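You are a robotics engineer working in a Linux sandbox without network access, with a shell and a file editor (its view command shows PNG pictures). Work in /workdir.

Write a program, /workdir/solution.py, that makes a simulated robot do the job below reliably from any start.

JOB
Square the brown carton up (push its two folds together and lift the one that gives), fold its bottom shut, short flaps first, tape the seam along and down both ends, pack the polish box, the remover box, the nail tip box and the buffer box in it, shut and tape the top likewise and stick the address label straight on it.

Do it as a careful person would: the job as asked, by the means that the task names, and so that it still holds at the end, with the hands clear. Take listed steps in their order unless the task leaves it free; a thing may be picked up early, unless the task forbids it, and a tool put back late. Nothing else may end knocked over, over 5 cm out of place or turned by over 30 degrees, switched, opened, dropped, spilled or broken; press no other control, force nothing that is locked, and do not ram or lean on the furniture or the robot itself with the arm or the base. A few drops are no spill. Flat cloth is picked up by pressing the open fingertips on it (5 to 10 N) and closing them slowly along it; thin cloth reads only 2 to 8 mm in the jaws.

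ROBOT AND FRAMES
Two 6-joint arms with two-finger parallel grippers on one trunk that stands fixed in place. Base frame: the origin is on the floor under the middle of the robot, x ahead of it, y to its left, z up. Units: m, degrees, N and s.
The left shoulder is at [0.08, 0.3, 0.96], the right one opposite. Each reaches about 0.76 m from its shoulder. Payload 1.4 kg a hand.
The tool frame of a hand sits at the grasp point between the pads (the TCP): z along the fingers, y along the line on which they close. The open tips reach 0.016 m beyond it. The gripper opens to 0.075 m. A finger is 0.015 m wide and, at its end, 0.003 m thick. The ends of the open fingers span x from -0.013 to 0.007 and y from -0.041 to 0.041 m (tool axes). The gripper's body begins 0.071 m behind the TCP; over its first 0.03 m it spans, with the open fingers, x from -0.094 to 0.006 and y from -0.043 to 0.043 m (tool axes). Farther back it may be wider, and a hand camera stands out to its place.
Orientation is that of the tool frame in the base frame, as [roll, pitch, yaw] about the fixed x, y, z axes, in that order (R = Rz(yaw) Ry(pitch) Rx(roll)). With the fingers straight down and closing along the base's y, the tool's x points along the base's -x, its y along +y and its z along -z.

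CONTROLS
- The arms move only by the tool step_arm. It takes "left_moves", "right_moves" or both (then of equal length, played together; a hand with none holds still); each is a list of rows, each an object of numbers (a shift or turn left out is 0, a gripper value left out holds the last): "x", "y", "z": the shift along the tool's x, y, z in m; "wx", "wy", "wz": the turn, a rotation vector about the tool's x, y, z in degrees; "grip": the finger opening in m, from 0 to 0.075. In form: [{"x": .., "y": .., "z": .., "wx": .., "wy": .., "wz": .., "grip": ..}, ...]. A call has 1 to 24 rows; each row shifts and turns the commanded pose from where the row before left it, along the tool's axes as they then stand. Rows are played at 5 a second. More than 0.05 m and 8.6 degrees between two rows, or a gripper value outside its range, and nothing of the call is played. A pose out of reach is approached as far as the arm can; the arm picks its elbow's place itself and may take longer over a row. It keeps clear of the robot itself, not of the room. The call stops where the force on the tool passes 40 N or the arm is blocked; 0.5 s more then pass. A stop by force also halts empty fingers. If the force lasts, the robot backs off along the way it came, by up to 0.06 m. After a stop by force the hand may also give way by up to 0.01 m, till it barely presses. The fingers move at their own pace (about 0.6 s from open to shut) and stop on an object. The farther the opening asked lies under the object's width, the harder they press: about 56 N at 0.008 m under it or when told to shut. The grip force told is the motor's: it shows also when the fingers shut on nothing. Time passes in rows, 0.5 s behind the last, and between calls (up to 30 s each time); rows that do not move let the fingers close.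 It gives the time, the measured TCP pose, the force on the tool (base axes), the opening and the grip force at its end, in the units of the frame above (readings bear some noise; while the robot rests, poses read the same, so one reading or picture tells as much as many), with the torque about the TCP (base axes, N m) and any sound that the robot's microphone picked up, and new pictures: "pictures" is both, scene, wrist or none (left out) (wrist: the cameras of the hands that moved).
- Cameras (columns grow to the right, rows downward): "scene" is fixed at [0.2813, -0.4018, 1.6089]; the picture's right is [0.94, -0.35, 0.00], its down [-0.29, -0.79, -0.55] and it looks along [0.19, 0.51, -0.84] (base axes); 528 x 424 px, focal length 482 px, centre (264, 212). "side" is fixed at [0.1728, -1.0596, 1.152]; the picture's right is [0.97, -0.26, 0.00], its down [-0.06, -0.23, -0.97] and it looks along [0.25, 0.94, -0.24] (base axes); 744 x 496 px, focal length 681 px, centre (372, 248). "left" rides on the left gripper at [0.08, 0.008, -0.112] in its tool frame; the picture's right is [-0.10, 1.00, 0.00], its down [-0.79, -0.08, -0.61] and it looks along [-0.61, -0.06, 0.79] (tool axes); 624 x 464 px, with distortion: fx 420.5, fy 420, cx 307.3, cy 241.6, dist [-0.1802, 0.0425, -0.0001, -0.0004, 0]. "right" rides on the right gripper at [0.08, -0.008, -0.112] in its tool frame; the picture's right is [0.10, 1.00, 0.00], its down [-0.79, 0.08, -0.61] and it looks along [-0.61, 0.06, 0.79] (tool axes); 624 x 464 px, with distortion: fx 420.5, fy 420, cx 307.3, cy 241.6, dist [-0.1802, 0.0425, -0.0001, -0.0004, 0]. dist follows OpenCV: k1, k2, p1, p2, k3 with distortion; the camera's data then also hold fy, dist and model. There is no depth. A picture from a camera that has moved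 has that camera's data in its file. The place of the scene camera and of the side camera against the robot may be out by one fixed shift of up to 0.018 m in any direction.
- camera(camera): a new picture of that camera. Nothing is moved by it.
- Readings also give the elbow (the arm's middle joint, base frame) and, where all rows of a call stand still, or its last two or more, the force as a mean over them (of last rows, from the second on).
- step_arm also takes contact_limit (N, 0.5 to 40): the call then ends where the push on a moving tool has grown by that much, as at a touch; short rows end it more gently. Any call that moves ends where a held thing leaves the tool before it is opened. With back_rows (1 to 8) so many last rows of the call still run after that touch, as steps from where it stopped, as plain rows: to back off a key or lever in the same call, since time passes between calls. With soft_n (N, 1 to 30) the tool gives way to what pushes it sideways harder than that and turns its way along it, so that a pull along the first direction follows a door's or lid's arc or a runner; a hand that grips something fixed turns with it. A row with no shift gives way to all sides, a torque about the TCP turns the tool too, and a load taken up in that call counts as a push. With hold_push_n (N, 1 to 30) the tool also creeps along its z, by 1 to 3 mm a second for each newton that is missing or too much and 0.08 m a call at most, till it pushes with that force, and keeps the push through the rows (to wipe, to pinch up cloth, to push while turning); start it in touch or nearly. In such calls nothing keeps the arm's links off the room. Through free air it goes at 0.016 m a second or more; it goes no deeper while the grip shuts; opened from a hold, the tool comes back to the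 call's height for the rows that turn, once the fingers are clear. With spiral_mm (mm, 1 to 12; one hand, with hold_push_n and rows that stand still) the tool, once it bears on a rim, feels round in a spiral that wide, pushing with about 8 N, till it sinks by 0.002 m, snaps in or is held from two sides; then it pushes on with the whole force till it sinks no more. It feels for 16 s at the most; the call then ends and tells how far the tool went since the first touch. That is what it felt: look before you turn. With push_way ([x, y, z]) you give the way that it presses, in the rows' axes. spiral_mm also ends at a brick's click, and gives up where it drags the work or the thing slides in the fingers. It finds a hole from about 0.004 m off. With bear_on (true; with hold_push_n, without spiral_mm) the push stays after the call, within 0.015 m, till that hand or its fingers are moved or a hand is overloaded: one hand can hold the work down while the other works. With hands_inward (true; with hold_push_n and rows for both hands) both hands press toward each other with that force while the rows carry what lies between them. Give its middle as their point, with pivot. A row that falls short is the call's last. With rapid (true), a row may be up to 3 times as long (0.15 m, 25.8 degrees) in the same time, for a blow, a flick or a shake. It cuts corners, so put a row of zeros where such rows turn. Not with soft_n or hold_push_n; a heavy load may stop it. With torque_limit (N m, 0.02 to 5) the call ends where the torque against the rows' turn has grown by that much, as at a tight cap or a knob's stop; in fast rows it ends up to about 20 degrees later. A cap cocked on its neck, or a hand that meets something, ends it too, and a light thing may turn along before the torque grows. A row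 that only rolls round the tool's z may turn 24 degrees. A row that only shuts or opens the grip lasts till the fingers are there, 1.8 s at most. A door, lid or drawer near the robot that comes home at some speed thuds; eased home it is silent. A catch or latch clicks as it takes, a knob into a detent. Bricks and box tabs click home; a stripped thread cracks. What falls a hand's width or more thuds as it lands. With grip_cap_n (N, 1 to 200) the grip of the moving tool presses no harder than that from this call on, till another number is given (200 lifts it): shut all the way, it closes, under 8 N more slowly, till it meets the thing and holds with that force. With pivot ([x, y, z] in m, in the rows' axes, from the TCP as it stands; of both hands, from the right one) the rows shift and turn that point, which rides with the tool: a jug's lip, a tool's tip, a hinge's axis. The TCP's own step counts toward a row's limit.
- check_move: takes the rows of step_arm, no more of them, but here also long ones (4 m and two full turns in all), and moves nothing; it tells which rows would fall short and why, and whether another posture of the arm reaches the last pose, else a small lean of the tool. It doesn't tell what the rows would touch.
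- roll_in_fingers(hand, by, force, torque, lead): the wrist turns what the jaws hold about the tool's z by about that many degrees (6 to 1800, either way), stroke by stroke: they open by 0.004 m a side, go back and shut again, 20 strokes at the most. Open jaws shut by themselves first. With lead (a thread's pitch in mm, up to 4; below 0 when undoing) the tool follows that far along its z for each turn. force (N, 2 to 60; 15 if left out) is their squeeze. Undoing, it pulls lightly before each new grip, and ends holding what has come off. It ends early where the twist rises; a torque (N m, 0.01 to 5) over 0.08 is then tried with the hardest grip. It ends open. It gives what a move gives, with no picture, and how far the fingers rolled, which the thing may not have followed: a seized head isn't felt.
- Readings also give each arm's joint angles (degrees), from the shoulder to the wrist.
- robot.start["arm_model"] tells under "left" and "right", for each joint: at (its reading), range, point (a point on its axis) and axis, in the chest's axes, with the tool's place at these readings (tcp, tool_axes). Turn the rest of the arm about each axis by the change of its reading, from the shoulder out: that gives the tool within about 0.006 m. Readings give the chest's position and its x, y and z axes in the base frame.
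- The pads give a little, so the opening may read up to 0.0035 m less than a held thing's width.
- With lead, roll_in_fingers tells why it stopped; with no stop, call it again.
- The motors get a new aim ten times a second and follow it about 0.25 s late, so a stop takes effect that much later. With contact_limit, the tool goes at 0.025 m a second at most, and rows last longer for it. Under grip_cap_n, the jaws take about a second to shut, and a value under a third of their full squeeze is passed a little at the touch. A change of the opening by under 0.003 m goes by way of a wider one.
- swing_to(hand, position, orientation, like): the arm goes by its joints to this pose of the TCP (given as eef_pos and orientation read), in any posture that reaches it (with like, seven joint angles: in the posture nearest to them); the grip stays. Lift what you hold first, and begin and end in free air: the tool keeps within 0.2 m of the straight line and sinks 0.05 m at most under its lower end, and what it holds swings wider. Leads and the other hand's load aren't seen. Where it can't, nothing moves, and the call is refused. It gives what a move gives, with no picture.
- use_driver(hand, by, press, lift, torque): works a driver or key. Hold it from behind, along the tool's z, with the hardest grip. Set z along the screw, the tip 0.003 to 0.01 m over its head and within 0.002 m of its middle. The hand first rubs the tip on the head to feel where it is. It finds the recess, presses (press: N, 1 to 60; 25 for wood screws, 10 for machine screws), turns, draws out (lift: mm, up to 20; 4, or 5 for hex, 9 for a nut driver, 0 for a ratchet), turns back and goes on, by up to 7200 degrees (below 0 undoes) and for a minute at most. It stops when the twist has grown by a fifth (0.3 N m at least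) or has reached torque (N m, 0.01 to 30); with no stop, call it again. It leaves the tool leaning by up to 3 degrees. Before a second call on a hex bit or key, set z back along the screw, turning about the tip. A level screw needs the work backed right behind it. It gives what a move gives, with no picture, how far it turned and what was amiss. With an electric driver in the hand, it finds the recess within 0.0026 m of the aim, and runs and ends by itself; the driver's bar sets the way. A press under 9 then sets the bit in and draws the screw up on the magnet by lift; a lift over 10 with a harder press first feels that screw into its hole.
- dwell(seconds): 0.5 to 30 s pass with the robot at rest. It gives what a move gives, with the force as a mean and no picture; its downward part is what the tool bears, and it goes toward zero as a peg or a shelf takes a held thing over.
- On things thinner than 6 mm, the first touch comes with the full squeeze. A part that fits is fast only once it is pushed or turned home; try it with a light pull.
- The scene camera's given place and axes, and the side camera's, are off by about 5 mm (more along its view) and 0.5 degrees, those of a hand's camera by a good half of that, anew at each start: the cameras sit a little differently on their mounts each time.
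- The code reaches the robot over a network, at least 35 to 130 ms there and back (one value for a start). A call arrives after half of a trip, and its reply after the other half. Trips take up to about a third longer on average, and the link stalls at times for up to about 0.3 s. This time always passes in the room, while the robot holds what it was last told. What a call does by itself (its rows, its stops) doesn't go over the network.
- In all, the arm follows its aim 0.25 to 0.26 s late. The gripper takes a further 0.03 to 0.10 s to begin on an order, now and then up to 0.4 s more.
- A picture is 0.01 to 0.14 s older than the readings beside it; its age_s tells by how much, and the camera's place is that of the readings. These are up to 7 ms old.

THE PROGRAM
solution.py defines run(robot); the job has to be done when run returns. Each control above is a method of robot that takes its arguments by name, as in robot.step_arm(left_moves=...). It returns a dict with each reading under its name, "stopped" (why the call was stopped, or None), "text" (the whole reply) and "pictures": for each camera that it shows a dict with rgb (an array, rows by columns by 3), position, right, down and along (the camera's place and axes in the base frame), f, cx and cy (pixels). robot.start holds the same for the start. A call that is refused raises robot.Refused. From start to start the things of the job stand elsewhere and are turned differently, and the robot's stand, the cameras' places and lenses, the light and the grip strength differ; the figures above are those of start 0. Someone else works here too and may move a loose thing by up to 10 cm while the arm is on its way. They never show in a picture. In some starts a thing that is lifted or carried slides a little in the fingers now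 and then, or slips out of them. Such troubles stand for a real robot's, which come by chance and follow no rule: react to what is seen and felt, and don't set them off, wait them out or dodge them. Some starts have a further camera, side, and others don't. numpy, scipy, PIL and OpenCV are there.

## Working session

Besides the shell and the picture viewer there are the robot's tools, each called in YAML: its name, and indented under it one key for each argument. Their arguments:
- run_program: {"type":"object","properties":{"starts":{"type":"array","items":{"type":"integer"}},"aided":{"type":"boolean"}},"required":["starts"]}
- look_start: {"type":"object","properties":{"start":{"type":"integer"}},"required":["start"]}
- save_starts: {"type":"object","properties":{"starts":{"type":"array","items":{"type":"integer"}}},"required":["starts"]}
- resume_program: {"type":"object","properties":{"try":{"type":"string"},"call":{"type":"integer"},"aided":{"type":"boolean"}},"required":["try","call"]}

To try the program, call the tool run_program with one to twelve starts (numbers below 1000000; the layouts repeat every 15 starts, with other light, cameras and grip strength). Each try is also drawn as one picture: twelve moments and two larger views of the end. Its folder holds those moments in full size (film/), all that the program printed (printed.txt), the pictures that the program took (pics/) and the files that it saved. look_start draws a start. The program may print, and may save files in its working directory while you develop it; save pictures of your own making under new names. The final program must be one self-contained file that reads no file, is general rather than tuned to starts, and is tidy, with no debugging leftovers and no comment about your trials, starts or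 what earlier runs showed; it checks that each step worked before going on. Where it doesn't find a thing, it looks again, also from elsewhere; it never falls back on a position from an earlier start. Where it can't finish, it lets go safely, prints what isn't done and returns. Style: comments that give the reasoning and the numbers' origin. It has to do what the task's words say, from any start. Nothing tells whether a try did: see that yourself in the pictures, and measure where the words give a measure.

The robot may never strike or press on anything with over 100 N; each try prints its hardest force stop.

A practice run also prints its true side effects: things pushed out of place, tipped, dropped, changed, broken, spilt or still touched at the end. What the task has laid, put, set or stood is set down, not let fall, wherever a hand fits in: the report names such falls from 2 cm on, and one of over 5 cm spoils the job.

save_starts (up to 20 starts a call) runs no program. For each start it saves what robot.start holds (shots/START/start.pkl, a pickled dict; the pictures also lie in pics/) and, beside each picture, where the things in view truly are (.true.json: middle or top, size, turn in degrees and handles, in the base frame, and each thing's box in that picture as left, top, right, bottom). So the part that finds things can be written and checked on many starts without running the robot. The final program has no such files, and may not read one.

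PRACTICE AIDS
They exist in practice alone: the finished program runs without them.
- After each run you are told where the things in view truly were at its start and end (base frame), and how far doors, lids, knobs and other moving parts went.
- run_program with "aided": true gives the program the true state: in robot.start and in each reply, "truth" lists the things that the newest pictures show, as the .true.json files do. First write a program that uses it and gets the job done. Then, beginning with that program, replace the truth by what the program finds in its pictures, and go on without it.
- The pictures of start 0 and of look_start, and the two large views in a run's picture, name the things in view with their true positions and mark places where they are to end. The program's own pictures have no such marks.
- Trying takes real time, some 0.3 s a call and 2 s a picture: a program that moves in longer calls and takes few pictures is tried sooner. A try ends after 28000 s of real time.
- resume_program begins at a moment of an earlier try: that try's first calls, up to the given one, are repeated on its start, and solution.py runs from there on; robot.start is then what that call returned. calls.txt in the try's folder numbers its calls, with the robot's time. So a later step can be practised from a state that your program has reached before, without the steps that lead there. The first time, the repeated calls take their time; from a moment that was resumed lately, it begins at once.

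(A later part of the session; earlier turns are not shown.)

```bash
cd /workdir && cat src/d_bench.py
```

```text
# ---------------------------------------------------------------------------------------------
# The bench: where everything is, and how the hands get about among it.
# ---------------------------------------------------------------------------------------------

def lack(value, wanted):
    """The cost of a margin that is less than wanted."""
    return 3 * max(0.0, 1 - value / wanted) ** 2


def leaning(lean, dip):
    """Tool axes with the fingers' flat sides facing left and right, the wrist leant to the left."""
    return turn(X, -lean) @ hand_axes(0, dip)


def both(value):
    return dict.fromkeys(SIDE, value)


def wall_on_top(carton, views):
    """Whether the carton's top shows the pale colour of card in full light, not the rich one of its shaded inside."""
    corners = np.vstack(carton.parts())
    middle = vec(*(corners.min(axis=0) + corners.max(axis=0))[:2] / 2, corners[:, 2].max())
    grid = middle + [[(x, y, 0) for x in np.linspace(-0.05, 0.05, 15)] for y in np.linspace(-0.06, 0.06, 15)]
    seen = np.concatenate([view.sample(view.saturation, grid)[view.sample(view.clear, grid) > 0.9] for view in views])
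    return np.sum(np.abs(seen - 0.42) < 0.12) > 0.68 * len(seen)


class Bench:
    def __init__(self, robot):
        self.arms = Arms(robot)
        self.eyes = Eyes(robot, self.arms)
        self.things = {"stand": STAND}  # cuboids to keep clear of, by name
        self.places = {}  # poses of the gun, the label and the boxes
        self.carton = None
        self.edge = None  # x of the table's front edge

    # ----- planning

    def blocks(self, *but):
        return Blocks([part for name, parts in self.things.items() if name not in but for part in parts])

    def shape(self, hand, q, opening):
        """Balls round the fingers with what they hold, and round the rest of the arm."""
        T = chain(hand, q)[0]
        *fingers, body = hand_parts(T, opening)
        if hand in self.arms.load:
            fingers.append(apply(T, self.arms.load[hand][0]))
        return balls_of(np.vstack(fingers)), np.vstack([balls_of(body), arm_balls(hand, q)])

    def strain(self, stances, blocks, carton=None, opening=0.0):
        """How near the worst stance comes to joint limits and collisions; fingers may touch the carton."""
        costs = []
        for stance in stances:
            cost, shapes = 0.0, []
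            for hand, T in stance.items():
                q = joints_for(hand, T)
                fingers, arm = self.shape(hand, np.clip(q, LOWEST, HIGHEST), opening)
                shapes.append(np.vstack([fingers, arm]))
                # A wrist at its stop only tilts the hand a little, so it is allowed more.
                cost += sum(lack(room, 14) for room in np.minimum(q - LOWEST, HIGHEST - q) + (0, 0, -1, 4, 7, 4))
                cost += lack(blocks.gap(fingers), 0.01) + lack(blocks.gap(arm), 0.02)
                cost += lack((arm[:, 2] - arm[:, 3]).min() - TABLE, 0.02)
                cost += lack(carton.gap(arm), 0.012) if carton else 0.0
            costs.append(cost + (lack(apart(*shapes), 0.04) if len(shapes) == 2 else 0.0))
        return max(costs)

    def choose(self, stances, *ranges, opening=0.0):
        """The parameters, within ranges of (preferred, low, high), that make stances(...) easiest."""
        blocks, carton = self.blocks(), Blocks(self.carton.parts())
        how = search(lambda *how: self.strain(stances(*how), blocks, carton, opening), *ranges)
        if self.strain(stances(*how), blocks, carton, opening) > 30:
            raise Trouble("the hands can't get at the work")
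        return how

    def crowding(self, carton, overhang=0.0):
        """How near the carton comes to other things and to the table's edge."""
        corners = np.array(carton.parts())
        points = np.vstack([corners + share * (corners[:, np.arange(8) ^ 2] - corners) for share in (0, 0.33)])
        points = points.reshape(-1, 3)
        return (lack(self.blocks().gap(balls_of(points)), 0.018)
                + lack(points[:, 0].min() + overhang - self.edge, 0.035))

    def travel(self, goal, grip=None):
        """Take hands through free air: by their joints, by the lowest of some routes that is clear."""
        arms = self.arms
        blocks = Blocks(sum(self.things.values(), [cuboid(0.15, 2, -2, 2, 0, TABLE)])
                        + (self.carton.parts() if self.carton else []))

        def joints(hand, T, lift):
            return posture(hand, shifted(T, lift * UP))

        def route(rise, drop, by_park=False):
            stops = [[joints(hand, arms.at(hand), 0), joints(hand, arms.at(hand), rise), *[PARKED] * by_park,
                      joints(hand, T, drop), joints(hand, T, 0)] for hand, T in goal.items()]
            stops = np.array(stops).transpose(1, 0, 2)
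            return np.vstack([stops[:1]] + [np.linspace(a, b, math.ceil(np.abs(b - a).max() / 6) + 1)[1:]
                                            for a, b in zip(stops, stops[1:])])

        def risk(way):
            gaps = []
            for angles in way:
                q = {hand: arms.joints(hand) for hand in SIDE} | dict(zip(goal, angles))
                shapes = {hand: np.vstack(self.shape(hand, q[hand], arms.opening(hand))) for hand in SIDE}
                gaps.append([blocks.gap(shapes[hand]) for hand in goal] + [apart(*shapes.values())])
            gaps, steps = np.array(gaps), 0.004 * np.arange(len(way))[:, None]
            # Near its ends a route can be no clearer than they are.
            wanted = np.minimum(0.035, np.minimum(gaps[0] + steps, gaps[-1] + steps[::-1]))
            return np.maximum(wanted - gaps - 0.004, 0).max() + 0.0003 * len(way)

        lifts = (0.0, 0.06, 0.14, 0.24)
        way = min([route(rise, drop) for rise in lifts for drop in lifts] + [route(0.1, 0.1, True)], key=risk)
        stances = [{hand: chain(hand, q)[0] for hand, q in zip(goal, angles)} for angles in way[1:]]
        # The fingers open or shut halfway, where they are farthest from everything.
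        half = len(stances) // 2 * any(abs(arms.opening(hand) - opening) > 0.002 for hand, opening in (grip or {}).items())
        arms.move(*stances[:half], speed=0.24)
        arms.move(*stances[half:], speed=0.24, rest=2, grip=grip)
        arms.settle(goal)

    def park(self, *hands):
        self.travel({hand: chain(hand, PARKED)[0] for hand in hands})

    def back_off(self):
        """After a mishap: empty hands let go of the card and draw back; a loaded one rises."""
        arms = self.arms
        arms.move({hand: arms.at(hand) for hand in SIDE}, rest=3,
                  grip={hand: min(arms.opening(hand) + 0.012, 0.075) for hand in SIDE
                        if hand not in arms.load and arms.opening(hand) > 0.0012})
        drawn = {hand: arms.at(hand) @ pose(-0.055 * UP * (hand not in arms.load)) for hand in SIDE}
        arms.move(drawn, {hand: shifted(T, 0.03 * UP) for hand, T in drawn.items()})

    def look_at(self, target, headings, dip=82, away=0.36, gaze=30, opening=0.075):
        """Aim the cameras of the hands named in headings at a point, and take their views.

        gaze is the line of sight's angle to the fingers; beyond 32 degrees they are in its way.
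        """
        blocks, stance = self.blocks(), {hand: self.arms.at(hand) for hand in SIDE if hand not in headings}
        carton = Blocks(self.carton.parts())
        for hand, wish in headings.items():
            aside = 0.03 * SIDE[hand] * Y * (len(headings) - 1)  # two hands each keep to their side

            def aimed(heading, pitch, roll, far):
                axes = hand_axes(heading, pitch, roll)
                return {hand: tip_pose(target + aside - far * axes @ (-sin(gaze), 0, cos(gaze)), axes, EYE)}

            def cost(*how):
                sight = balls_of(np.linspace(apply(aimed(*how)[hand], EYE), target, 6)[1:4], 0.03)
                return self.strain([stance | aimed(*how)], blocks, carton, 0.075) + lack(blocks.gap(sight), 0.05)

            stance |= aimed(*search(cost, (wish, wish - 40, wish + 40), (dip, dip - 40, dip + 30), (0, -30, 30),
                                    (away, away - 0.06, away + 0.1)))
        self.travel({hand: stance[hand] for hand in headings}, dict.fromkeys(headings, opening))
        return self.eyes.views(*headings)

    # ----- finding things

    def find_flat_carton(self):
        """Roughly, anywhere on the table: by the fixed cameras, else by the hands' from two places."""
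        for swing in (None, 25, 50):
            if swing:
                self.travel({hand: chain(hand, PARKED + vec(swing, 0, 0, 0, 0, 0))[0] for hand in SIDE})
            views = self.eyes.views(*(SIDE if swing else self.eyes.fixed))
            spot = locate(views, "card", (HEIGHT + 2 * FLAP, LENGTH + WIDTH), (0.4, 0, TABLE), 0.4,
                          range(-60, 61, 4))
            if spot is not None:
                self.carton = Carton(*spot[:2, 3], yaw_of(spot), 2, lying=True)
                return self.fit_carton(views)
        raise Trouble("the flat carton was not found")

    def fit_carton(self, views, corner=0, flaps=0, shift=0.03):
        """Bring self.carton up to date; the arguments tell how unsure its shape is. Gives the match."""
        old = self.carton
        legs = 5 * (not old.lying and min(old.lower) < 60)  # it sways when it stands on open flaps
        fit = Fit(views, "card", lambda values: Carton(*values, lying=old.lying).parts(), old.values,
                  [shift, shift, 300 * shift, corner, *np.broadcast_to(flaps, 4), legs, 0, legs, 0])
        if fit.match > 0.6:
            self.carton = Carton(*fit.values, lying=old.lying)
        return fit.match

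    def carton_views(self):
        yaw = yaw_of(self.carton.spot)
        middle = np.vstack(self.carton.parts()).mean(axis=0)
        views = self.look_at(middle, {hand: yaw - 55 * s for hand, s in SIDE.items()}, away=0.4)
        return views + self.eyes.views("scene")

    def see_carton(self, views=None, or_else=(), **unsure):
        """Fit the carton in the given views or in new ones; if it isn't where it was, seek it.

        or_else lists other states that it may be in.
        """
        if views and self.fit_carton(views, **unsure) > 0.8:
            return
        states = [self.carton, *or_else]
        for attempt in range(4):
            views, found = self.carton_views(), []
            for state in states:
                size = np.ptp(apply(inv(state.spot), np.vstack(state.parts())), axis=0)[:2]
                spot = locate(views, "card", size, state.frame[:3, 3], 0.3,
                              yaw_of(state.spot) + np.arange(-45, 46, 5)) if attempt == 1 else None
                self.carton = state if spot is None else state.at(spot)
                found.append((self.fit_carton(views, **unsure), self.carton))
            # Lying and standing, it has nearly the same outline.
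            match, self.carton = max(found, key=lambda fit: fit[0] + 0.3 * (fit[1].lying == wall_on_top(fit[1], views)))
            if match > 0.8 - 0.03 * attempt and attempt != 1:
                return
            if attempt:
                states = [state.at(self.carton.spot) for state in states]
        raise Trouble("the carton does not look as it should")

    def sighting(self, view, spread):
        """The flat carton's pose in a camera's frame, and the Fit that gave it."""
        spot, parts = self.carton.spot, self.carton.at(level(0, 0, 0)).parts()
        view.clear *= cv2.erode(np.uint8(view.value > 0.42), np.ones((5, 5)))  # no part of it is in shade

        def placed(x):
            return spot @ pose(x[:3], spin(x[3:]))

        fit = Fit([view], "card", lambda x: [apply(placed(x), part - TABLE * UP) for part in parts], np.zeros(6), spread)
        return inv(view.T) @ placed(fit.values), fit

    def calibrate(self):
        """Find the joints' offsets and the cameras' mounts that make all views of the flat carton agree."""
        arms, eyes, sights, tips = self.arms, self.eyes, [], {}
        middle = self.carton.spot[:3, 3]
        for hand, s in SIDE.items():
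            bearing, views = atan(*(middle - SHOULDER[hand])[1::-1]), []
            for heading, dip in ((70, 100), (45, 62), (0, 105), (-10, 58), (-50, 68), (-70, 100)):
                views += self.look_at(middle, {hand: bearing + s * heading}, dip, opening=0.0)
                seen, fit = self.sighting(views[-1], [0.03] * 3 + [4] * 3)
                if fit.match > 0.75:  # beside the fit's own error, play in the joints: 2 mm, 0.4 degrees
                    noise = fit.covariance + np.diag([0.002] * 3 + [0.4] * 3) ** 2
                    sights.append((hand, arms.joints(hand) - arms.offset[hand], seen,
                                   np.linalg.cholesky(np.linalg.inv(noise)).T))
            tips[hand] = fingertip_in(views, apply(arms.at(hand), APEX))
            self.park(hand)
        # How far the joints (degrees) and a camera's mount (m, degrees) are commonly off.
        usual = vec(0.6, 0.6, 1.0, 1.5, 1.5, 2.5, 0.003, 0.003, 0.003, 0.3, 0.3, 0.3)

        def corrected(x):
            return {hand: (error[:6], eyes.mount[hand] @ pose(error[6:9], spin(error[9:])))
                    for hand, error in zip(SIDE, x[3:].reshape(2, -1) * usual)}

        def misfit(x):
            spot, better, terms = level(*x[:3]), corrected(x), [x[3:]]
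            for hand, q, seen, weight in sights:
                offset, mount = better[hand]
                found = chain(hand, q + offset)[0] @ mount @ seen
                terms.append(weight @ [*apply(inv(spot), found[:3, 3]), *twist(spot, found)])
            for hand, (_, mount) in better.items():  # the fingertip is seen to within 0.003 radians
                apex = apply(inv(mount), APEX)
                terms.append((apex[:2] / apex[2] - tips[hand]) / 0.003)
            # A stray sighting counts less.
            return np.concatenate(terms[:1] + [term / (1 + term @ term / 12) ** 0.35 for term in terms[1:]])

        x = least_squares(misfit, [*self.carton.values[:3], *np.zeros(2 * len(usual))], x_scale="jac").x
        return level(*x[:3]), corrected(x)

    def survey(self):
        """Calibrate on the flat carton, again if it was moved meanwhile, and find everything else."""
        self.arms.move(grip=both(0.0), rest=1)
        self.park(*SIDE)
        self.find_flat_carton()
        for _ in range(3):
            before = self.carton.spot
            spot, better = self.calibrate()
            self.find_flat_carton()
            if distance(before, self.carton.spot) < 0.005:
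                break
        self.carton = self.carton.at(spot)
        for hand in SIDE:
            self.arms.offset[hand], self.eyes.mount[hand] = better[hand]
        views = self.eyes.views(*self.eyes.fixed)
        for camera, view in zip(self.eyes.fixed, views):
            seen, fit = self.sighting(view, [0.015] * 3 + [0.5, 0.5, 1])
            if fit.match > 0.6:
                view.T = self.eyes.mount[camera] = spot @ inv(seen)
        # The boxes are for the left hand and the gun for the right: seek each on that side.
        self.find_board(views, spot[:3, 3] + 0.37 * Y)
        self.find_gun(spot[:3, 3] + (-0.05, -0.3, 0), 0.3)
        # The gun's board lies 0.03 from the table's edge; the leaflet stands 0.38 or more behind
        # that edge, 0.27 high and leaning back.
        self.edge = self.things["gun board"][0][:, 0].mean() - 0.2
        foot = pose((self.edge + 0.385, spot[1, 3], TABLE), turn(Y, 15))
        self.things["leaflet"] = [apply(foot, cuboid(0, 0.1, -0.3, 0.35, -0.05, 0.28))]

    def seek(self, hand, colour, parts, near, reach, views=(), match=0.6):
        """The level pose of a thing whose first part is a cuboid round its origin, at the height of near.

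        It is sought in the given views, then in that hand's from one place after another.
        """
        size = np.ptp(parts[0], axis=0)[:2]
        for heading, aside in ((None, 0), (0, 0), (-45, 0), (45, 0), (20, 0.15), (-20, -0.15), (10, 0)):
            if heading is not None:
                bearing = atan(*(near - SHOULDER[hand])[1::-1])
                views = self.look_at(near + aside * Y, {hand: bearing + heading}, 100, 0.4, 22)
            spot = locate(views, colour, size, near, reach, range(-90, 90, 5)) if views else None
            if spot is not None:
                spot, quality = max((self.refine(views, colour, parts, spot @ level(0, 0, end, 0))
                                     for end in (0, 180)[:len(parts)]), key=lambda found: found[1])
                if quality > match:
                    return spot
                near = spot[:3, 3]
        raise Trouble(f"nothing {colour} of the right size was found")

    @staticmethod
    def refine(views, colour, parts, spot):
        """The level pose near spot at which the parts best cover a colour, and how well all of them show."""
        def placed(x):
            return level(*x, spot[2, 3])

        fit = Fit(views, colour, lambda x: [apply(placed(x), part) for part in parts],
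                  [*spot[:2, 3], yaw_of(spot)], (0.02, 0.02, 15))
        spot = placed(fit.values)
        seen = min(max(view.sample(view.clear, apply(spot, part)[None]).mean() for view in views) for part in parts)
        return spot, fit.match * min(1.0, 0.1 + 1.5 * seen)

    def find_board(self, views, near):
        """The green board, and on it the four boxes and the label's feeder."""
        board, views = self.seek("left", "green", [GREEN_BOARD], near, 0.3, views[:1], 0), []
        for heading in (-35, 35):
            views += self.look_at(board[:3, 3], {"left": heading}, 105, 0.44, 26)
            board = self.seek("left", "green", [GREEN_BOARD], board[:3, 3], 0.15, views, 0)
        for name in BOXES:
            self.find_box(name, board[:3, 3], 0.3, views)
        if np.median([apply(inv(board), self.places[name][:3, 3])[0] for name in BOXES]) > 0:
            board = board @ level(0, 0, 180, 0)  # the feeder is on the half without the boxes
        self.things["green board"] = [apply(board, GREEN_BOARD)]
        self.find_label(board @ pose(LABEL_ON_BOARD), views)

    def find_box(self, name, near, reach, views=(), hand="left"):
        colour, (_, _, height) = BOXES[name]
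        board = Blocks(self.things.get("green board", [cuboid(-2, 2, -2, 2, 0, 1)]))
        floor = BOARD if board.gap(balls_of([(*near[:2], TABLE)])) < 0 else TABLE
        self.places[name] = self.seek(hand, colour, [box_shape(name)], vec(*near[:2], floor + height / 2), reach, views)
        self.things[name] = [apply(self.places[name], box_shape(name))]

    def find_label(self, spot, views):
        self.places["label"], match = self.refine(views, "white", [LABEL], spot)
        self.things["feeder"] = [apply(self.places["label"], FEEDER)]
        return match

    def find_gun(self, near, reach, views=()):
        """By its red parts: the handle and the hub of the roll."""
        gun = self.places["gun"] = self.seek("right", "red", [HANDLE, HUB], vec(*near[:2], BOARD + GUN_HALF), reach, views)
        self.things.setdefault("gun board", [apply(gun, GUN_BOARD)])
        self.things["gun"] = [apply(gun, part) for part in (
            HANDLE, cuboid(0.09, 0.194, -0.023, 0.081, -GUN_HALF, GUN_HALF),
            cuboid(0.19, 0.25, -0.045, 0.03, -GUN_HALF, GUN_HALF))]
```

```bash
cd /workdir && cat src/e_square.py
```

```text
# ---------------------------------------------------------------------------------------------
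# The job.
# ---------------------------------------------------------------------------------------------

# The tape's line from left to right: the left wall, the two halves of the seam and the right wall.
# Each stretch is rolled toward the carton's edge, where it does no harm if the roller slips over.
STRETCHES = ((END + 0.05, END + 0.005), (-0.005, END - 0.002), (-0.003, 0.005 - END), (-END - 0.054, -END - 0.007))
# The gun's (preferred, least, most) tilt at their ends: beyond these it touches the carton or the left hand.
TILTS = (((8, -10, 14), (14, -10, 20)), ((30, 10, 55), (35, 10, 55)),
         ((45, 38, 60), (45, 38, 60)), ((56, 48, 70), (56, 48, 70)))
LONG_FLAP = {"left": FAR, "right": NEAR}  # which hand folds which


def lying(wall, angle):
    """The lying carton whose lowest wall has its middle at that pose."""
    return Carton(*apply(wall, (0, -WIDTH / 2 * cos(angle), 0))[:2], yaw_of(wall), angle, lying=True)


def on_folds(wall, angle, how, force=0.0, out=0.0, up=(0.0, 0.0)):
    """Shut fingers with one corner of their tips on the lying carton's folds, between its two layers.

    how is their place along the folds, then both hands' outward leans, then their dips.
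    """
    along, leans, dips = how[0], how[1:3], how[3:]
    places = (vec(along, LENGTH / 2 + CARD * sin(angle) + out, CARD),
              vec(along, -LENGTH / 2 - WIDTH * cos(angle) - out, CARD + WIDTH * sin(angle)))
    ways = (vec(0, -max(cos(angle), 0.4), 0), vec(0, max(cos(angle), 0.4), -sin(angle)))
    stance = {}
    for i, (hand, s) in enumerate(SIDE.items()):
        axes = leaning(s * leans[i], dips[i]) @ turn(UP, -8 * s)
        T = wall @ tip_pose(places[i] + up[i] * UP, axes, APEX - 0.002 * s * Y)
        stance[hand] = pushing(hand, T, force * wall[:3, :3] @ ways[i])
    return stance


def by_short_flaps(carton, dip, up=0.0):
    """Both hands with a short flap between their fingers."""
    return {hand: carton.flap(side) @ tip_pose((CARD / 2, 0, 0.045 + up), hand_axes(-90 * SIDE[hand], dip))
            for hand, side in zip(SIDE, (LEFT, RIGHT))}


def by_long_flap(carton, hand, angle, dip, back=0.0):
    """A hand with the end of its long flap between the fingers, which lie in the flap's plane."""
    T = carton.flap(LONG_FLAP[hand], angle) @ tip_pose((CARD / 2, 0.081, 0.039), hand_axes(-90, dip))
    return {hand: T @ pose(-back * UP)}


def rolling(carton, hold, along, tilt, force=0.0, off=0.0, aside=0.0, ahead=0.0):
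    """The right hand with the gun's roller on the tape's line, its handle tilted to the right.

    along counts from the middle of the seam to the left, and on down the end walls.
    """
    rim, s = carton.rim, math.copysign(1, along)
    outward = turn(X, -s * 90 * ramp(abs(along), END - 0.001, END + 0.001)) @ UP
    place = vec(aside, s * min(abs(along), END), CARD - max(0.0, abs(along) - END)) + ahead * np.cross(outward, X)
    axes = np.column_stack([(0, sin(tilt), -cos(tilt)), (0, cos(tilt), sin(tilt)), X])
    T = rim @ tip_pose(place + (ROLLER_RADIUS + off) * outward, axes, ROLLER) @ hold
    return {"right": pushing("right", T, -force * rim[:3, :3] @ outward, apply(inv(hold), ROLLER))}


def gun_hold(angle):
    """The hand's pose in the gun's frame, with the fingers at an angle to its handle."""
    return pose((-0.005, 0, -0.003), hand_axes(0, angle))


def label_hold(heading, dip, roll):
    """The hand's pose in the label's frame, with one finger above its free end and one below."""
    return tip_pose((-0.029 - 0.007 * abs(sin(heading)), -0.012 * sin(heading), 0), hand_axes(heading, dip, roll))


def box_hold(name, behind, dip):
    """A hand's pose in a box's frame, with the fingertips 0.015 down its sides."""
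    return tip_pose((-behind, 0, BOXES[name][1][2] / 2 - 0.015), hand_axes(0, dip))


def way_in(carton, name):
    """A box's poses from over the flaps down to its place.

    The gripper only fits into the carton crosswise, off the ends, and so near the near wall that its
    camera stays outside. So the boxes make two stacks, the two tall ones below.
    """
    heights, index = [size[2] for _, size in BOXES.values()], list(BOXES).index(name)
    z = 2 * CARD + 0.001 + heights[index] / 2 + (heights[3 - index] if index > 1 else 0)
    y = 0.037 if index in (0, 3) else -0.037
    over = CARD + HEIGHT + FLAP + heights[index] / 2
    return [carton.spot @ pose(place, turn(Y, tilt)) for place, tilt in (
        ((0, y, over + 0.022), -12), ((0, y, over - 0.01), -6), ((-0.014, y, over - 0.045), 0), ((-0.014, y, z), 0))]


class Job(Bench):

    def approach(self, plan, grip):
        """Travel to the stance that plan() gives first; plan anew if the carton was moved meanwhile."""
        for _ in range(4):
            stance, *chosen = plan()
            self.travel(stance, grip)
            before = self.carton
            match = self.fit_carton(self.eyes.views("scene", *stance))
            close, self.carton = self.carton, before  # it was seen better from farther off
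            if match > 0.7 and distance(before.spot, close.spot) < 0.007:
                return chosen
            self.see_carton()
            if distance(before.spot, self.carton.spot) < 0.004:
                self.travel(stance)
                return chosen
        raise Trouble("the carton does not keep still")

    # ----- squaring up

    def square_up(self):
        """Push the folds together while the right one, which gives, is lifted; then set the creases."""
        arms = self.arms
        for higher in (0, 0.001, -0.001, 0.002, 0, 0.003, -0.002):
            try:
                self.make_room()
                self.open_folds(higher)
            except Trouble:
                arms.move({hand: shifted(arms.at(hand), 0.005 * s * Y + 0.05 * UP) for hand, s in SIDE.items()})
            self.see_carton(corner=30)
            if self.carton.corner > 55:
                return
        raise Trouble("the carton does not stay open")

    def lowest_wall(self):
        corner = self.carton.corner if self.carton.corner > 5 else 2.0  # flat, its layers gape by 2 degrees
        return self.carton.spot @ pose((0, WIDTH / 2 * cos(corner), 0)), corner

    def plan_opening(self, freedom):
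        """Where within so many m to open the carton, how far to slide it as it rises, how to hold it, the cost."""
        (start, _), blocks = self.lowest_wall(), self.blocks()
        crowded = self.crowding(lying(start, 2), 0.08)

        def cost(x, y, yaw, later, *how):
            wall = start @ level(x, y, yaw, 0)
            end = wall @ pose(later * Y)
            return (self.strain([on_folds(wall, 2, how, out=0.007), on_folds(end, 95, how)], blocks)
                    + max(0.0, self.crowding(lying(wall, 2), 0.08) - crowded) + self.crowding(lying(end, 135), 0.08))

        best = search(cost, *[(0, -k * freedom, k * freedom) for k in (1, 0.5, 200)], (0, -0.09, 0),
                      (0, -0.03, 0.03), (14, 10, 15), (14, 10, 15), (84, 62, 88), (84, 62, 88))
        return start @ level(*best[:3], 0), best[3], best[4:], cost(*best)

    def make_room(self):
        """Where things are in the way of opening it, slide the flat carton aside between upright fingers."""
        goal, _, _, cost = self.plan_opening(0.1)
        if self.carton.corner > 5 or self.plan_opening(0.0)[-1] < cost + 0.5:
            return

        def plan():
            start, blocks = self.lowest_wall()[0], self.blocks("gun board", "green board")
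            how = search(lambda *how: self.strain([on_folds(wall, 2, how, out=0.007) for wall in (start, goal)], blocks),
                         (0, -0.035, 0.035), (0, -14, 5), (0, -14, 5), (84, 55, 88), (84, 55, 88))
            return on_folds(start, 2, how, out=0.008, up=(0.12, 0.12)), start, how

        start, how = self.approach(plan, both(0.0))
        low = (-0.002, -0.005)
        self.arms.move(on_folds(start, 2, how, out=0.008, up=(0.015, 0.01)), speed=0.1)
        self.arms.move(on_folds(start, 2, how, out=0.008, up=low), on_folds(start, 2, how, 4, up=low),
                       on_folds(goal, 2, how, 4, up=low), on_folds(goal, 2, how, out=0.006),
                       on_folds(goal, 2, how, out=0.006, up=(0.03, 0.03)), speed=0.04)
        self.carton = lying(goal, 2)
        self.see_carton()

    def open_folds(self, higher):
        """The flat walls have a lever of only 3 mm, and only if both pushes act between the two layers.

        So the fingers' heights are measured from where they feel the table.
        """
        arms = self.arms

        def plan():
            wall, later, how, _ = self.plan_opening(0.0)
            return on_folds(wall, self.lowest_wall()[1], how, out=0.008, up=(0.12, 0.12)), wall, later, how

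        wall, later, how = self.approach(plan, both(0.0))
        corner, up = self.lowest_wall()[1], vec(0, 0)
        arms.move(on_folds(wall, corner, how, out=0.008, up=(0.015, 0.01)), speed=0.1)
        if corner == 2:
            on_table = 0.0007 - vec(CARD, CARD + WIDTH * sin(2))
            arms.move(on_folds(wall, 2, how, out=0.008, up=on_table - 0.005), speed=0.03, rest=1)
            expected = on_folds(wall, 2, how, out=0.008, up=on_table)
            felt = [(apply(arms.at(hand), APEX) - apply(expected[hand], APEX))[2] for hand in SIDE]
            up = np.clip(felt, -0.004, 0.003) + (0, higher)

        def too_wide(angle):
            """By how much the fingers are farther apart than the folds would be at that angle."""
            return (np.linalg.norm(apply(arms.at("left"), APEX) - apply(arms.at("right"), APEX))
                    - math.sqrt(LENGTH ** 2 + WIDTH ** 2 + 2 * LENGTH * WIDTH * cos(max(angle, corner))))

        def rise(*angles):
            """The creases resist with up to 0.4 N m: the force needed falls as the lever grows."""
            arms.move(*[on_folds(wall @ pose(later * Y * ramp(a, 20, 90)), a, how, np.clip(5.2 / sin(a), 6.5, 26), up=up)
                        for a in np.maximum(angles, corner)], rest=2)
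            return too_wide(angles[-1])

        arms.move(on_folds(wall, corner, how, out=0.008, up=up), on_folds(wall, corner, how, 7, up=up), speed=0.04, rest=1)
        if too_wide(2) < -0.02 or rise(2, 3, 4, 5, 6, 7, 8) < -0.05:
            raise Trouble("a finger slid over its fold")
        if abs(rise(9, 10, 11, 12, 13.5, 15, 17, 20, 23, 26, 30, 35, 40)) > 0.012:
            arms.move(on_folds(wall, 6, how, 3, up=up))
            raise Trouble("the fold did not give")
        rise(50, 60, 70, 80, 90, 97)

        # The creases spring back by some 50 degrees, so they are bent on to their stop at 135.
        # The right finger bears down meanwhile, for the table to hold the carton by friction.
        wall = wall @ pose(later * Y)

        def over(angle, down, lift=0.0):
            T = on_folds(wall, angle, how, up=up + lift)["right"]
            return {"right": pushing("right", T, wall[:3, :3] @ (0, down / 4, -down))}

        arms.move(over(100, 8), {"left": on_folds(wall, 90, how, out=0.015, up=(0.05, 0))["left"]})
        self.carton = lying(wall, 97)
        self.park("left")
        arms.move(*[over(a, 7) for a in range(107, 136, 7)], over(136, 10), rest=12)
        arms.move(*[over(a, 1) for a in range(135, 89, -9)], over(90, 0, 0.05))
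        self.carton = lying(wall, 84)

    # ----- turning over

    def turn_over(self, axle, **unsure):
        """Turn the carton a quarter turn away from the robot, and see that it did turn."""
        for _ in range(4):
            old = self.carton
            try:
                self.tip_over(axle)
            except Trouble:
                self.back_off()
            here = old.at(self.carton.spot)
            self.carton = here.tipped()
            self.see_carton(or_else=[here], **unsure)
            if self.carton.lying != old.lying:
                return
        raise Trouble("the carton does not turn over")

    def tip_over(self, axle):
        """The fingertips squeeze the end walls at axle, (ahead, up) from the carton's middle, and lift it.

        Its weight swings it round while the hands turn the same way, and it is set down on its next side.
        """
        arms, blocks, old, new = self.arms, self.blocks(), self.carton, self.carton.tipped()
        ahead, up = axle
        high = old.frame[2, 3] - TABLE + up
        low = new.frame[2, 3] - TABLE - ahead
        corners = apply(inv(old.spot), np.vstack(old.parts())) - (ahead, 0, high)
        swing = math.hypot(corners[:, 0].max(), high) + 0.012
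        # An open tube would fold back with 0.08 N m: squeezing it a little askew keeps it square.
        askew = 0.0075 * (max(*old.upper, *old.lower) < 60)

        def ends(spot, x, z, dip, lean, force=0.0, out=0.0, turned=0.0):
            stance = {}
            for hand, s in SIDE.items():
                place = vec(x, s * (END + 0.001 + out), z) - s * askew * turn(Y, turned) @ UP
                # Rolled so that only a corner touches, which the carton can swing on.
                T = spot @ tip_pose(place, turn(Y, dip - 90) @ leaning(s * lean, 90) @ turn(UP, -15 * s), APEX)
                stance[hand] = pushing(hand, T, -s * force * spot[:3, 1])
            return stance

        def plan():
            start = self.carton.spot
            how = search(lambda *how: self.strain([ends(start, ahead, high, *how, out=out) for out in (0, 0.02)], blocks,
                                                  Blocks(self.carton.parts())), (55, 40, 95), (40, 30, 55))
            return ends(start, ahead, high + 0.03, *how, out=0.035), start, *how

        def cost(x, y, yaw, level_dip, steep, lean):
            spot = level(x, y, yaw)
            return self.crowding(new.at(spot), 0.05 * new.lying) + self.strain(
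                [ends(spot, up, swing, level_dip, lean), ends(spot, up, swing, steep, lean),
                 ends(spot, up, low, steep, lean, out=0.025)], blocks)

        x, y, yaw = self.work_spot()
        *place, level_dip, steep, lean = search(
            cost, (x + 0.04 * new.lying, x - 0.03, x + 0.1), (y, y - 0.1, y + 0.05), (yaw, yaw - 20, yaw + 20),
            (50, 30, 60), (82, 60, 90), (40, 33, 55))
        spot = level(*place)
        start, *first = self.approach(plan, both(0.0))
        arms.move(ends(start, ahead, high, *first, out=0.015), ends(start, ahead, high, *first),
                  ends(start, ahead, high, *first, 8), speed=0.045, rest=3)
        arms.move(ends(start, ahead, high + 0.03, *first, 8), rest=1)
        if np.linalg.norm(arms.tip("left", start) - arms.tip("right", start)) < LENGTH - 0.004:
            raise Trouble("the carton is not between the fingers")
        self.carton = new.at(spot)
        arms.move(ends(spot, up, swing, level_dip, lean, 8, turned=60), ends(spot, up, swing, steep, lean, 8, turned=90), rest=3)
        arms.move(ends(spot, up, low, steep, lean, 7, turned=90), speed=0.045, rest=1)
        arms.move(ends(spot, up, low, steep, lean, turned=90), ends(spot, up, low, steep, lean, out=0.025), speed=0.04)

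    def work_spot(self):
        """Where both hands reach the carton best: near the robot's middle, facing between the arms."""
        x, y = search(lambda x, y: self.crowding(Carton(x, y + 0.03, -10, 90)),
                      (max(self.edge + 0.14, 0.36), self.edge + 0.13, self.edge + 0.26), (0.0, -0.3, 0.0))
        return x, y, sum(atan(y - shoulder[1], x - shoulder[0]) for shoulder in SHOULDER.values()) / 2

    def stand_bottom_up(self):
        self.turn_over((-0.031, 0.001), corner=15, flaps=5)

    def stand_upright(self):
        self.turn_over((-0.055, -0.01), flaps=5)
        self.turn_over((-0.034, -0.003), flaps=8)
```

```bash
cd /workdir && cat src/f_close.py src/g_tape.py
```

```text
    # ----- shutting the flaps

    def pinch(self, *hands):
        """Shut the fingers on card, which reads 2 to 4 mm in them."""
        self.arms.shut(*hands)
        if not all(0.0012 < self.arms.opening(hand) < 0.008 for hand in hands):
            raise Trouble("a flap is not between the fingers")

    def carry_by_short_flaps(self, spot):
        """Pinch both short flaps, which holds the carton square, and set it at a spot."""
        goal = self.carton.at(spot).with_flaps(self.carton.upper[NEAR], 0, self.carton.upper[FAR], 0)

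        def plan():
            dips = self.choose(lambda first, last: [by_short_flaps(self.carton, first), by_short_flaps(self.carton, first, 0.06),
                                                    by_short_flaps(goal, last)], (58, 35, 75), (58, 42, 70), opening=0.05)
            return by_short_flaps(self.carton, dips[0], 0.06), *dips

        first, dip = self.approach(plan, both(0.05))
        self.arms.move(by_short_flaps(self.carton, first))
        self.pinch(*SIDE)
        self.arms.move(by_short_flaps(self.carton, first, 0.006), by_short_flaps(goal, dip, 0.006), by_short_flaps(goal, dip), rest=2)
        self.carton = goal
        return dip

    def shutting_spot(self):
        """Where the wrists can best turn to the long flaps and the gun still reaches the left wall."""
        blocks, (x, y, yaw) = self.blocks(), self.work_spot()

        def cost(x, y, yaw, *dips):
            carton = self.carton.at(level(x, y, yaw))
            groups = [[by_long_flap(carton, hand, angle, dip) for angle in (0, 74)] for hand, dip in zip(SIDE, dips)]
            groups += [[by_short_flaps(carton, 55)], [rolling(carton, gun_hold(-58), END + 0.005, 20, off=0.01)]]
            return self.crowding(carton) + sum(self.strain(stances, blocks) for stances in groups)

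        return level(*search(cost, (x, x - 0.04, x + 0.05), (min(y, -0.04), y - 0.12, y + 0.04),
                             (yaw - 7, yaw - 22, yaw + 8), (18, -5, 30), (8, -12, 30))[:3])

    def fold_short_flaps(self):
        """Both hands fold them in; then the right one spans their gap and holds both."""
        arms, dip = self.arms, 58

        def folding(hand, angle, radius, opening, lean, dip, force=0.0):
            """The hand's outer finger bears on the flap at a radius from its crease."""
            s = SIDE[hand]
            flap, corner = self.carton.flap(LEFT if s > 0 else RIGHT, angle), APEX + s * opening / 2 * Y
            T = tip_pose(apply(flap, (CARD, 0.008 * s, radius)), self.carton.rim[:3, :3] @ leaning(s * lean, dip), corner)
            return {hand: pushing(hand, T, -force * flap[:3, 0], corner)}

        def both_at(angles, force=0.0):
            return {hand: folding(hand, a, 0.05, 0.04, np.clip(a / 2, 0, 25), dip, force)[hand] for hand, a in zip(SIDE, angles)}

        start = self.carton.upper[[LEFT, RIGHT]] - 12
        if start.max() < 15:
            dip, start = self.carry_by_short_flaps(self.shutting_spot()), vec(0, 0)
            arms.move(both_at(start), grip=both(0.04), rest=2)
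        else:  # they were folded before
            self.travel({hand: shifted(T, 0.05 * UP) for hand, T in both_at(start).items()}, both(0.04))
            arms.move(both_at(start))
        # A crease of this length takes about 0.2 N m.
        arms.move(*[both_at(angles, 4) for angles in np.linspace(start, (97, 97), 11)], speed=0.05, rest=2)
        self.carton = self.carton.with_flaps(self.carton.upper[NEAR], 95, self.carton.upper[FAR], 95)
        self.expect(both_at((97, 97)), 0.018, "a short flap did not fold")
        arms.move(folding("left", 100, 0.034, 0.0, 35, dip, 3), grip={"left": 0.0}, rest=1)
        arms.move(folding("right", 97, 0.066, 0.075, 20, 54), grip={"right": 0.075}, rest=1)
        arms.move(folding("right", 97, 0.0675, 0.075, 0, 54), rest=2)

    def expect(self, stance, within, otherwise):
        if any(distance(T, self.arms.at(hand)) > within for hand, T in stance.items()):
            raise Trouble(otherwise)

    def fold_long_flaps(self):
        """The left hand leans the far flap over the short ones, the right hand the near one; then each is laid flat.

        They are pinched to be bent, as a push would shove the light carton. The left hand ends astride the seam.
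        """
        arms, sides, openings = self.arms, LONG_FLAP, {"left": 0.052, "right": 0.0}

        def pinching(*how):
            return by_long_flap(self.carton, *how)

        def pressing(hand, angle, heading, dip, force=0.0, off=0.0):
            """The left hand is open and presses with its far finger, so that the other comes onto the near flap."""
            flap = self.carton.flap(sides[hand], angle)
            T = tip_pose(apply(flap, (CARD + 0.001 + off, 0.055, 0.056)),
                         self.carton.rim[:3, :3] @ hand_axes(heading, dip), APEX + openings[hand] / 2 * Y)
            return {hand: pushing(hand, T, -force * flap[:3, 0], APEX)}

        def note(hand, angle):
            self.carton = self.carton.with_flaps(*np.where(np.arange(4) == sides[hand], angle, self.carton.upper))

        def bend(hand, angle):
            start = self.carton.upper[sides[hand]]
            arms.move(*[pinching(hand, a, dips[hand]) for a in np.linspace(start, angle, 6)], rest=2)
            note(hand, angle)

        def take_hold(hand):
            start, others = self.carton.upper[sides[hand]], {each: arms.at(each) for each in SIDE}
            dips[hand], = self.choose(lambda dip: [others | pinching(hand, a, dip) for a in (start, 50)]
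                                      + [pinching(hand, 74, dip), pinching(hand, start, dip, 0.05)], (10, -12, 30), opening=0.04)
            self.travel(pinching(hand, start, dips[hand], 0.05), {hand: 0.045})
            arms.move(pinching(hand, start, dips[hand]))
            self.pinch(hand)

        def lay_flat(hand):
            bend(hand, 74)
            arms.move(pinching(hand, 74, dips[hand]), rest=12)  # the crease takes a few seconds to set
            bend(hand, 42)  # where it then rests by itself
            arms.move(grip={hand: 0.025}, rest=2)
            arms.move(pinching(hand, 42, dips[hand], 0.05), speed=0.1)
            heading, others = -90 * SIDE[hand], {each: arms.at(each) for each in SIDE}
            how = self.choose(lambda *how: [others | pressing(hand, a, *how) for a in (42, 90)],
                              (heading, heading - 20, heading + 15), (45, 30, 65))
            self.travel(pressing(hand, 42, *how, off=0.025), {hand: openings[hand]})
            arms.move(*[pressing(hand, a, *how, min(a / 6 - 6, 6.5)) for a in range(42, 91, 8)], pressing(hand, 90, *how, 16), speed=0.05, rest=2)
            note(hand, 90)
            self.expect(pressing(hand, 90, *how), 0.025, "a long flap did not fold")
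            if apply(inv(self.carton.rim) @ arms.at(hand), APEX)[2] > 0.014:
                raise Trouble("a long flap does not lie flat")

        dips = {}
        take_hold("left")
        bend("left", 52)
        take_hold("right")
        bend("left", 72)  # only now are the short flaps so low that the near one can't wedge on their edges
        bend("right", 52)
        bend("left", 54)  # these fingers reach beyond their flap, into the near one's way
        lay_flat("right")
        lay_flat("left")
        arms.move({"right": shifted(arms.at("right"), 0.05 * UP)})

    def shut_flaps(self):
        for _ in range(4):
            try:
                self.fold_short_flaps()
                return self.fold_long_flaps()
            except Trouble:
                self.back_off()
            self.see_flaps()
        raise Trouble("the flaps do not fold shut")

    def see_flaps(self):
        """Flaps that were let go spring back to about 0.6 of their bend."""
        self.carton = self.carton.with_flaps(*(0.6 * self.carton.upper))
        self.see_carton(flaps=30)

    # ----- taping

    def close_in(self, name, plan, find, grip):
        """Travel to the stance that plan() gives first, until the thing is seen from there where expected."""
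        for _ in range(5):
            stance, *chosen = plan()
            self.travel(stance, grip)
            before = self.places[name]
            find(before[:3, 3], 0.16, self.eyes.views(*stance))
            if distance(before, self.places[name]) < 0.015:
                return chosen
        raise Trouble(f"the {name} does not keep still")

    def swinging(self, gun, grasp, tilt, dip):
        """The right hand at a point of the gun's handle, which is lifted to a tilt while the nose stays put."""
        T = gun @ pose(NOSE + turn(Y, tilt) @ (grasp - NOSE), hand_axes(0, dip))
        return {"right": pushing("right", T, GUN_WEIGHT * (0.3 + 0.25 * cos(tilt)) * UP, np.zeros(3))}

    def plan_swing(self, gun, hold):
        """The hand's dip with the gun lying, and the gun's tilt when the hand has come to its hold."""
        blocks, grasp, angle = self.blocks("gun", "gun board"), hold[:3, 3], -atan(hold[2, 2], hold[0, 2])

        def way(dip, tilt, count=4):
            return [self.swinging(gun, grasp, *both) for both in np.linspace((0, dip), (tilt, tilt + angle), count)]

        return way(*search(lambda *how: self.strain(way(*how), blocks, Blocks(self.carton.parts()), 0.03),
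                           (65, 45, 95), (72, 62, 76)), 16)

    def take_gun(self, angle):
        """The gun lies on its side and the wrist can't turn it upright: it has to swivel between the fingers.

        So the handle is lifted in a light grip, round the nose, until it is at that angle to the fingers.
        """
        arms, hold = self.arms, gun_hold(angle)

        def plan():
            return {"right": shifted(self.plan_swing(self.places["gun"], hold)[0]["right"], (-0.03, 0, 0.09))},

        for _ in range(3):
            self.close_in("gun", plan, self.find_gun, {"right": 0.07})
            way = self.plan_swing(self.places["gun"], hold)
            arms.move({"right": shifted(way[0]["right"], 0.05 * UP)}, {"right": shifted(way[0]["right"], -0.002 * UP)}, rest=1)
            if 0.015 < arms.shut("right", force=10) < 0.028:
                break
            arms.move({"right": shifted(way[0]["right"], 0.05 * UP)}, grip={"right": 0.07})
        else:
            raise Trouble("the gun's handle is not between the fingers")
        arms.move(*way, speed=0.07, rest=3)
        arms.shut("right")
        self.things.pop("gun")
        self.places.setdefault("gun's place", self.places["gun"])
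        self.bear_gun(hold)
        arms.move({"right": shifted(arms.at("right"), 0.04 * UP)})

    def bear_gun(self, hold):
        self.hold = hold
        self.arms.load["right"] = apply(inv(hold), GUN_POINTS), GUN_WEIGHT, apply(inv(hold), GUN_MIDDLE)

    def put_gun_back(self):
        """Stand it on its nose where it lay and let the handle down the way it was lifted."""
        arms, gun = self.arms, self.places["gun's place"]
        load = arms.load.pop("right")
        way = self.plan_swing(gun, self.hold)
        arms.load["right"] = load
        self.travel({"right": shifted(way[-1]["right"], 0.04 * UP)})
        arms.move({"right": shifted(way[-1]["right"], -0.005 * UP)}, speed=0.04, rest=2)
        del arms.load["right"]
        arms.move(way[-1], rest=1)
        arms.shut("right", force=10)
        arms.move(*way[::-1], {"right": shifted(way[0]["right"], -0.005 * UP)}, speed=0.07, rest=2)
        arms.shut("right")
        arms.move(grip={"right": 0.05}, rest=3)
        arms.move({"right": shifted(way[0]["right"], (-0.03, 0, 0.09))}, speed=0.1, rest=2, grip={"right": 0.07})
        self.find_gun(gun[:3, 3], 0.16, self.eyes.views("right"))

    def rolling(self, *where, **how):
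        return rolling(self.carton, self.hold, *where, **how)

    def steadying(self, x, y, heading, dip, force=0.0, off=0.0):
        """The left hand's shut fingers on top of the carton."""
        T = self.carton.rim @ tip_pose((x, y, CARD + off), hand_axes(heading, dip), APEX)
        return {"left": pushing("left", T, -force * UP, APEX)}

    def plan_taping(self):
        """The gun's angle to the fingers, and its tilt at both ends of each stretch of tape."""
        blocks, carton = self.blocks("gun"), Blocks(self.carton.parts())

        def tilt_at(angle, along, wish):
            self.bear_gun(gun_hold(angle))
            costs = {tilt: self.strain([self.rolling(along, tilt, off=off) for off in (0, 0.02)], blocks, carton)
                     + ((tilt - wish[0]) / 60) ** 2 for tilt in np.linspace(*wish[1:], 9)}
            del self.arms.load["right"]
            return min((cost, tilt) for tilt, cost in costs.items())

        plans = {angle: np.array([[tilt_at(angle, *end) for end in zip(*stretch)] for stretch in zip(STRETCHES, TILTS)])
                 for angle in range(-44, -61, -4)}
        angle = min(plans, key=lambda angle: plans[angle][..., 0].sum())
        return angle, plans[angle][..., 1]

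    def measure_hold(self, tilt):
        """Show the roller to the left camera, which looks along the seam, to see how the gun lies in the fingers."""
        for cameras in (("left", *self.eyes.fixed), ("left",)):
            self.travel(self.rolling(-0.07, tilt, off=0.012 + 0.01 * len(cameras)))
            hand, hold = self.arms.at("right"), self.hold

            def held(x):
                return shifted(hold, x[0] * X) @ pose(axes=turn(Y, x[1]))

            views = self.eyes.views(*cameras)
            for view in views:
                view.hide(self.carton.parts(), 0.004)
            fit = Fit(views, "tape", lambda x: [apply(hand @ inv(held(x)), part) for part in (ROLL, LEAD)], (0, 0), (0.004, 6))
            if fit.match > 0.3:
                self.bear_gun(held(fit.values))

    def roll(self, stretch, tilts, attempt):
        """Roll along a stretch until the tape is heard to come off; each further pass lies a little elsewhere."""
        arms, (start, end), before = self.arms, STRETCHES[stretch], self.arms.rips
        force, wanted = (8, 2) if abs(start) < END else (5.5, 1)  # it sticks from about 4 N
        farther = math.copysign(0.004 * attempt, end - start)

        def at(share, force=0.0, off=0.0, trim=(0.0, 0.0)):
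            return self.rolling(start + share * (end - start), np.interp(share, (0, 1), tilts), force, off, *trim)

        def roller(T):
            return apply(inv(self.carton.rim) @ T @ inv(self.hold), ROLLER)

        ahead = (roller(at(1)["right"]) - roller(at(0)["right"])) / (end - start)
        for aside in (0, 0.008, -0.008, 0.017, -0.017):
            aim = trim = vec(aside, farther)
            shares = np.linspace(0, 1, round(abs(end - start) / 0.02) + 1)
            for share, push, off in [(0, 0, 0.012), (0, force / 2, 0)] + [(share, force + attempt, 0) for share in shares]:
                arms.move(at(share, push, off, trim), speed=0.04, rest=1)
                error = roller(at(share, 0, off, aim)["right"]) - roller(arms.at("right"))
                SPY.gun(self, at(share, 0, off, aim))
                if np.linalg.norm(error) > 0.028:  # it slipped over an edge
                    break
                trim = aim + np.clip(trim - aim + 0.6 * vec(error[0], error @ ahead), -0.009, 0.009)
            arms.move(at(share, off=0.004, trim=trim), at(share, off=0.015), rest=1)
            if arms.rips - before >= wanted - attempt:
                return
        if stretch == 2:
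            raise Trouble("no tape comes onto the seam")

    def bare_stretches(self):
        """The stretches that are seen to lack tape somewhere. Tape is richer in colour than the card beside it."""
        yaw = yaw_of(self.carton.spot)
        views = self.look_at(self.carton.rim[:3, 3], {hand: yaw - 75 * s for hand, s in SIDE.items()}, away=0.38)
        self.see_carton(views)
        carton, bare = self.carton, set()
        for view, s, stretches in zip(views, SIDE.values(), ((1, 0), (2, 3))):
            self.fit_carton([view], shift=0.004)  # takes up this view's own error
            for along in (*np.linspace(0, END - 0.007, 16), *(END + np.linspace(0.013, 0.037, 5))):
                y, z = s * min(along, END), CARD - max(0.0, along - END)
                points = apply(self.carton.rim, [[(side * x, y, z) for x in np.linspace(*band, 8) for side in (1, -1)]
                                                 for band in ((0.004, 0.016), (0.036, 0.06))])
                clear = view.sample(view.clear, points) > 0.9
                if clear.any(axis=1).all():
                    on, beside = (np.median(row[use]) for row, use in zip(view.sample(view.saturation, points), clear))
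                    if on < beside + (0.15 if along < END else 0.07):
                        log("   bare %.3f %.2f %.2f" % (s * along, on, beside))
                        bare.add(stretches[int(along > END)])
            self.carton = carton
        return bare

    def steady(self, stances):
        """The left hand moves over to bear on the carton beside the seam, clear of the gun in these stances."""
        arms, blocks, carton = self.arms, self.blocks(), Blocks(self.carton.parts())

        def cost(*how):
            return self.strain([self.steadying(*how) | stance for stance in stances], blocks, carton)

        how = min((search(cost, (x, x - 0.006, x + 0.006), (0.03, -0.06, 0.08), (heading, heading - 35, heading + 35), (25, 12, 45))
                   for x, heading in ((-0.06, -25), (0.06, -130))), key=lambda how: cost(*how))
        arms.move({"left": shifted(arms.at("left"), 0.03 * UP)})
        self.travel(self.steadying(*how, off=0.025), {"left": 0.0})
        self.fit_carton(self.eyes.views("left", "scene"), shift=0.006)
        arms.move(self.steadying(*how), self.steadying(*how, 17), speed=0.04, rest=1)

    def lay_tape(self, bare, attempt):
        """Two strips that overlap in the middle: the first has to hold the flaps before the left hand can leave them."""
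        arms = self.arms
        views = self.look_at(self.carton.frame[:3, 3], {"right": yaw_of(self.carton.spot) + 75}, away=0.38)
        self.fit_carton(views + self.eyes.views("scene"), shift=0.015)
        angle, tilts = self.plan_taping()
        self.take_gun(angle)
        self.measure_hold(tilts[2, 1])

        def over(*ends, off=0.022):
            return [self.rolling(STRETCHES[stretch][end], tilts[stretch, end], off=off) for stretch, end in ends]

        if 2 in bare:
            self.roll(2, tilts[2], attempt)
        if 3 in bare:
            arms.move(*over((2, 1), (3, 1)))
            self.roll(3, tilts[3], attempt)
        arms.move(*over((2, 1), off=0.03))
        if bare & {0, 1}:
            self.steady(over((1, 0), (1, 1), (0, 0), off=0.0))
            arms.move(*over((1, 0)), speed=0.1)
            if 1 in bare:
                self.roll(1, tilts[1], attempt)
            if 0 in bare:  # last, since this push may shift the carton
                arms.move(*over((1, 1), (0, 1)))
                self.roll(0, tilts[0], attempt)
            arms.move(*over((1, 1), (1, 0)), *over((2, 1), off=0.04), speed=0.1)
        arms.move({"left": arms.at("left")}, {"left": shifted(arms.at("left"), 0.03 * UP)})
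        self.put_gun_back()

    def tape_seam(self):
        bare = set(range(len(STRETCHES)))
        for attempt in range(4):
            if attempt:
                self.travel(self.steadying(0, 0.055, -90, 45, off=0.025), {"left": 0.052})
                self.arms.move(self.steadying(0, 0.055, -90, 45), self.steadying(0, 0.055, -90, 45, 16))
            self.lay_tape(bare, attempt)
            bare = self.bare_stretches()
            if not bare:
                return
        raise Trouble("the tape has gaps")
```

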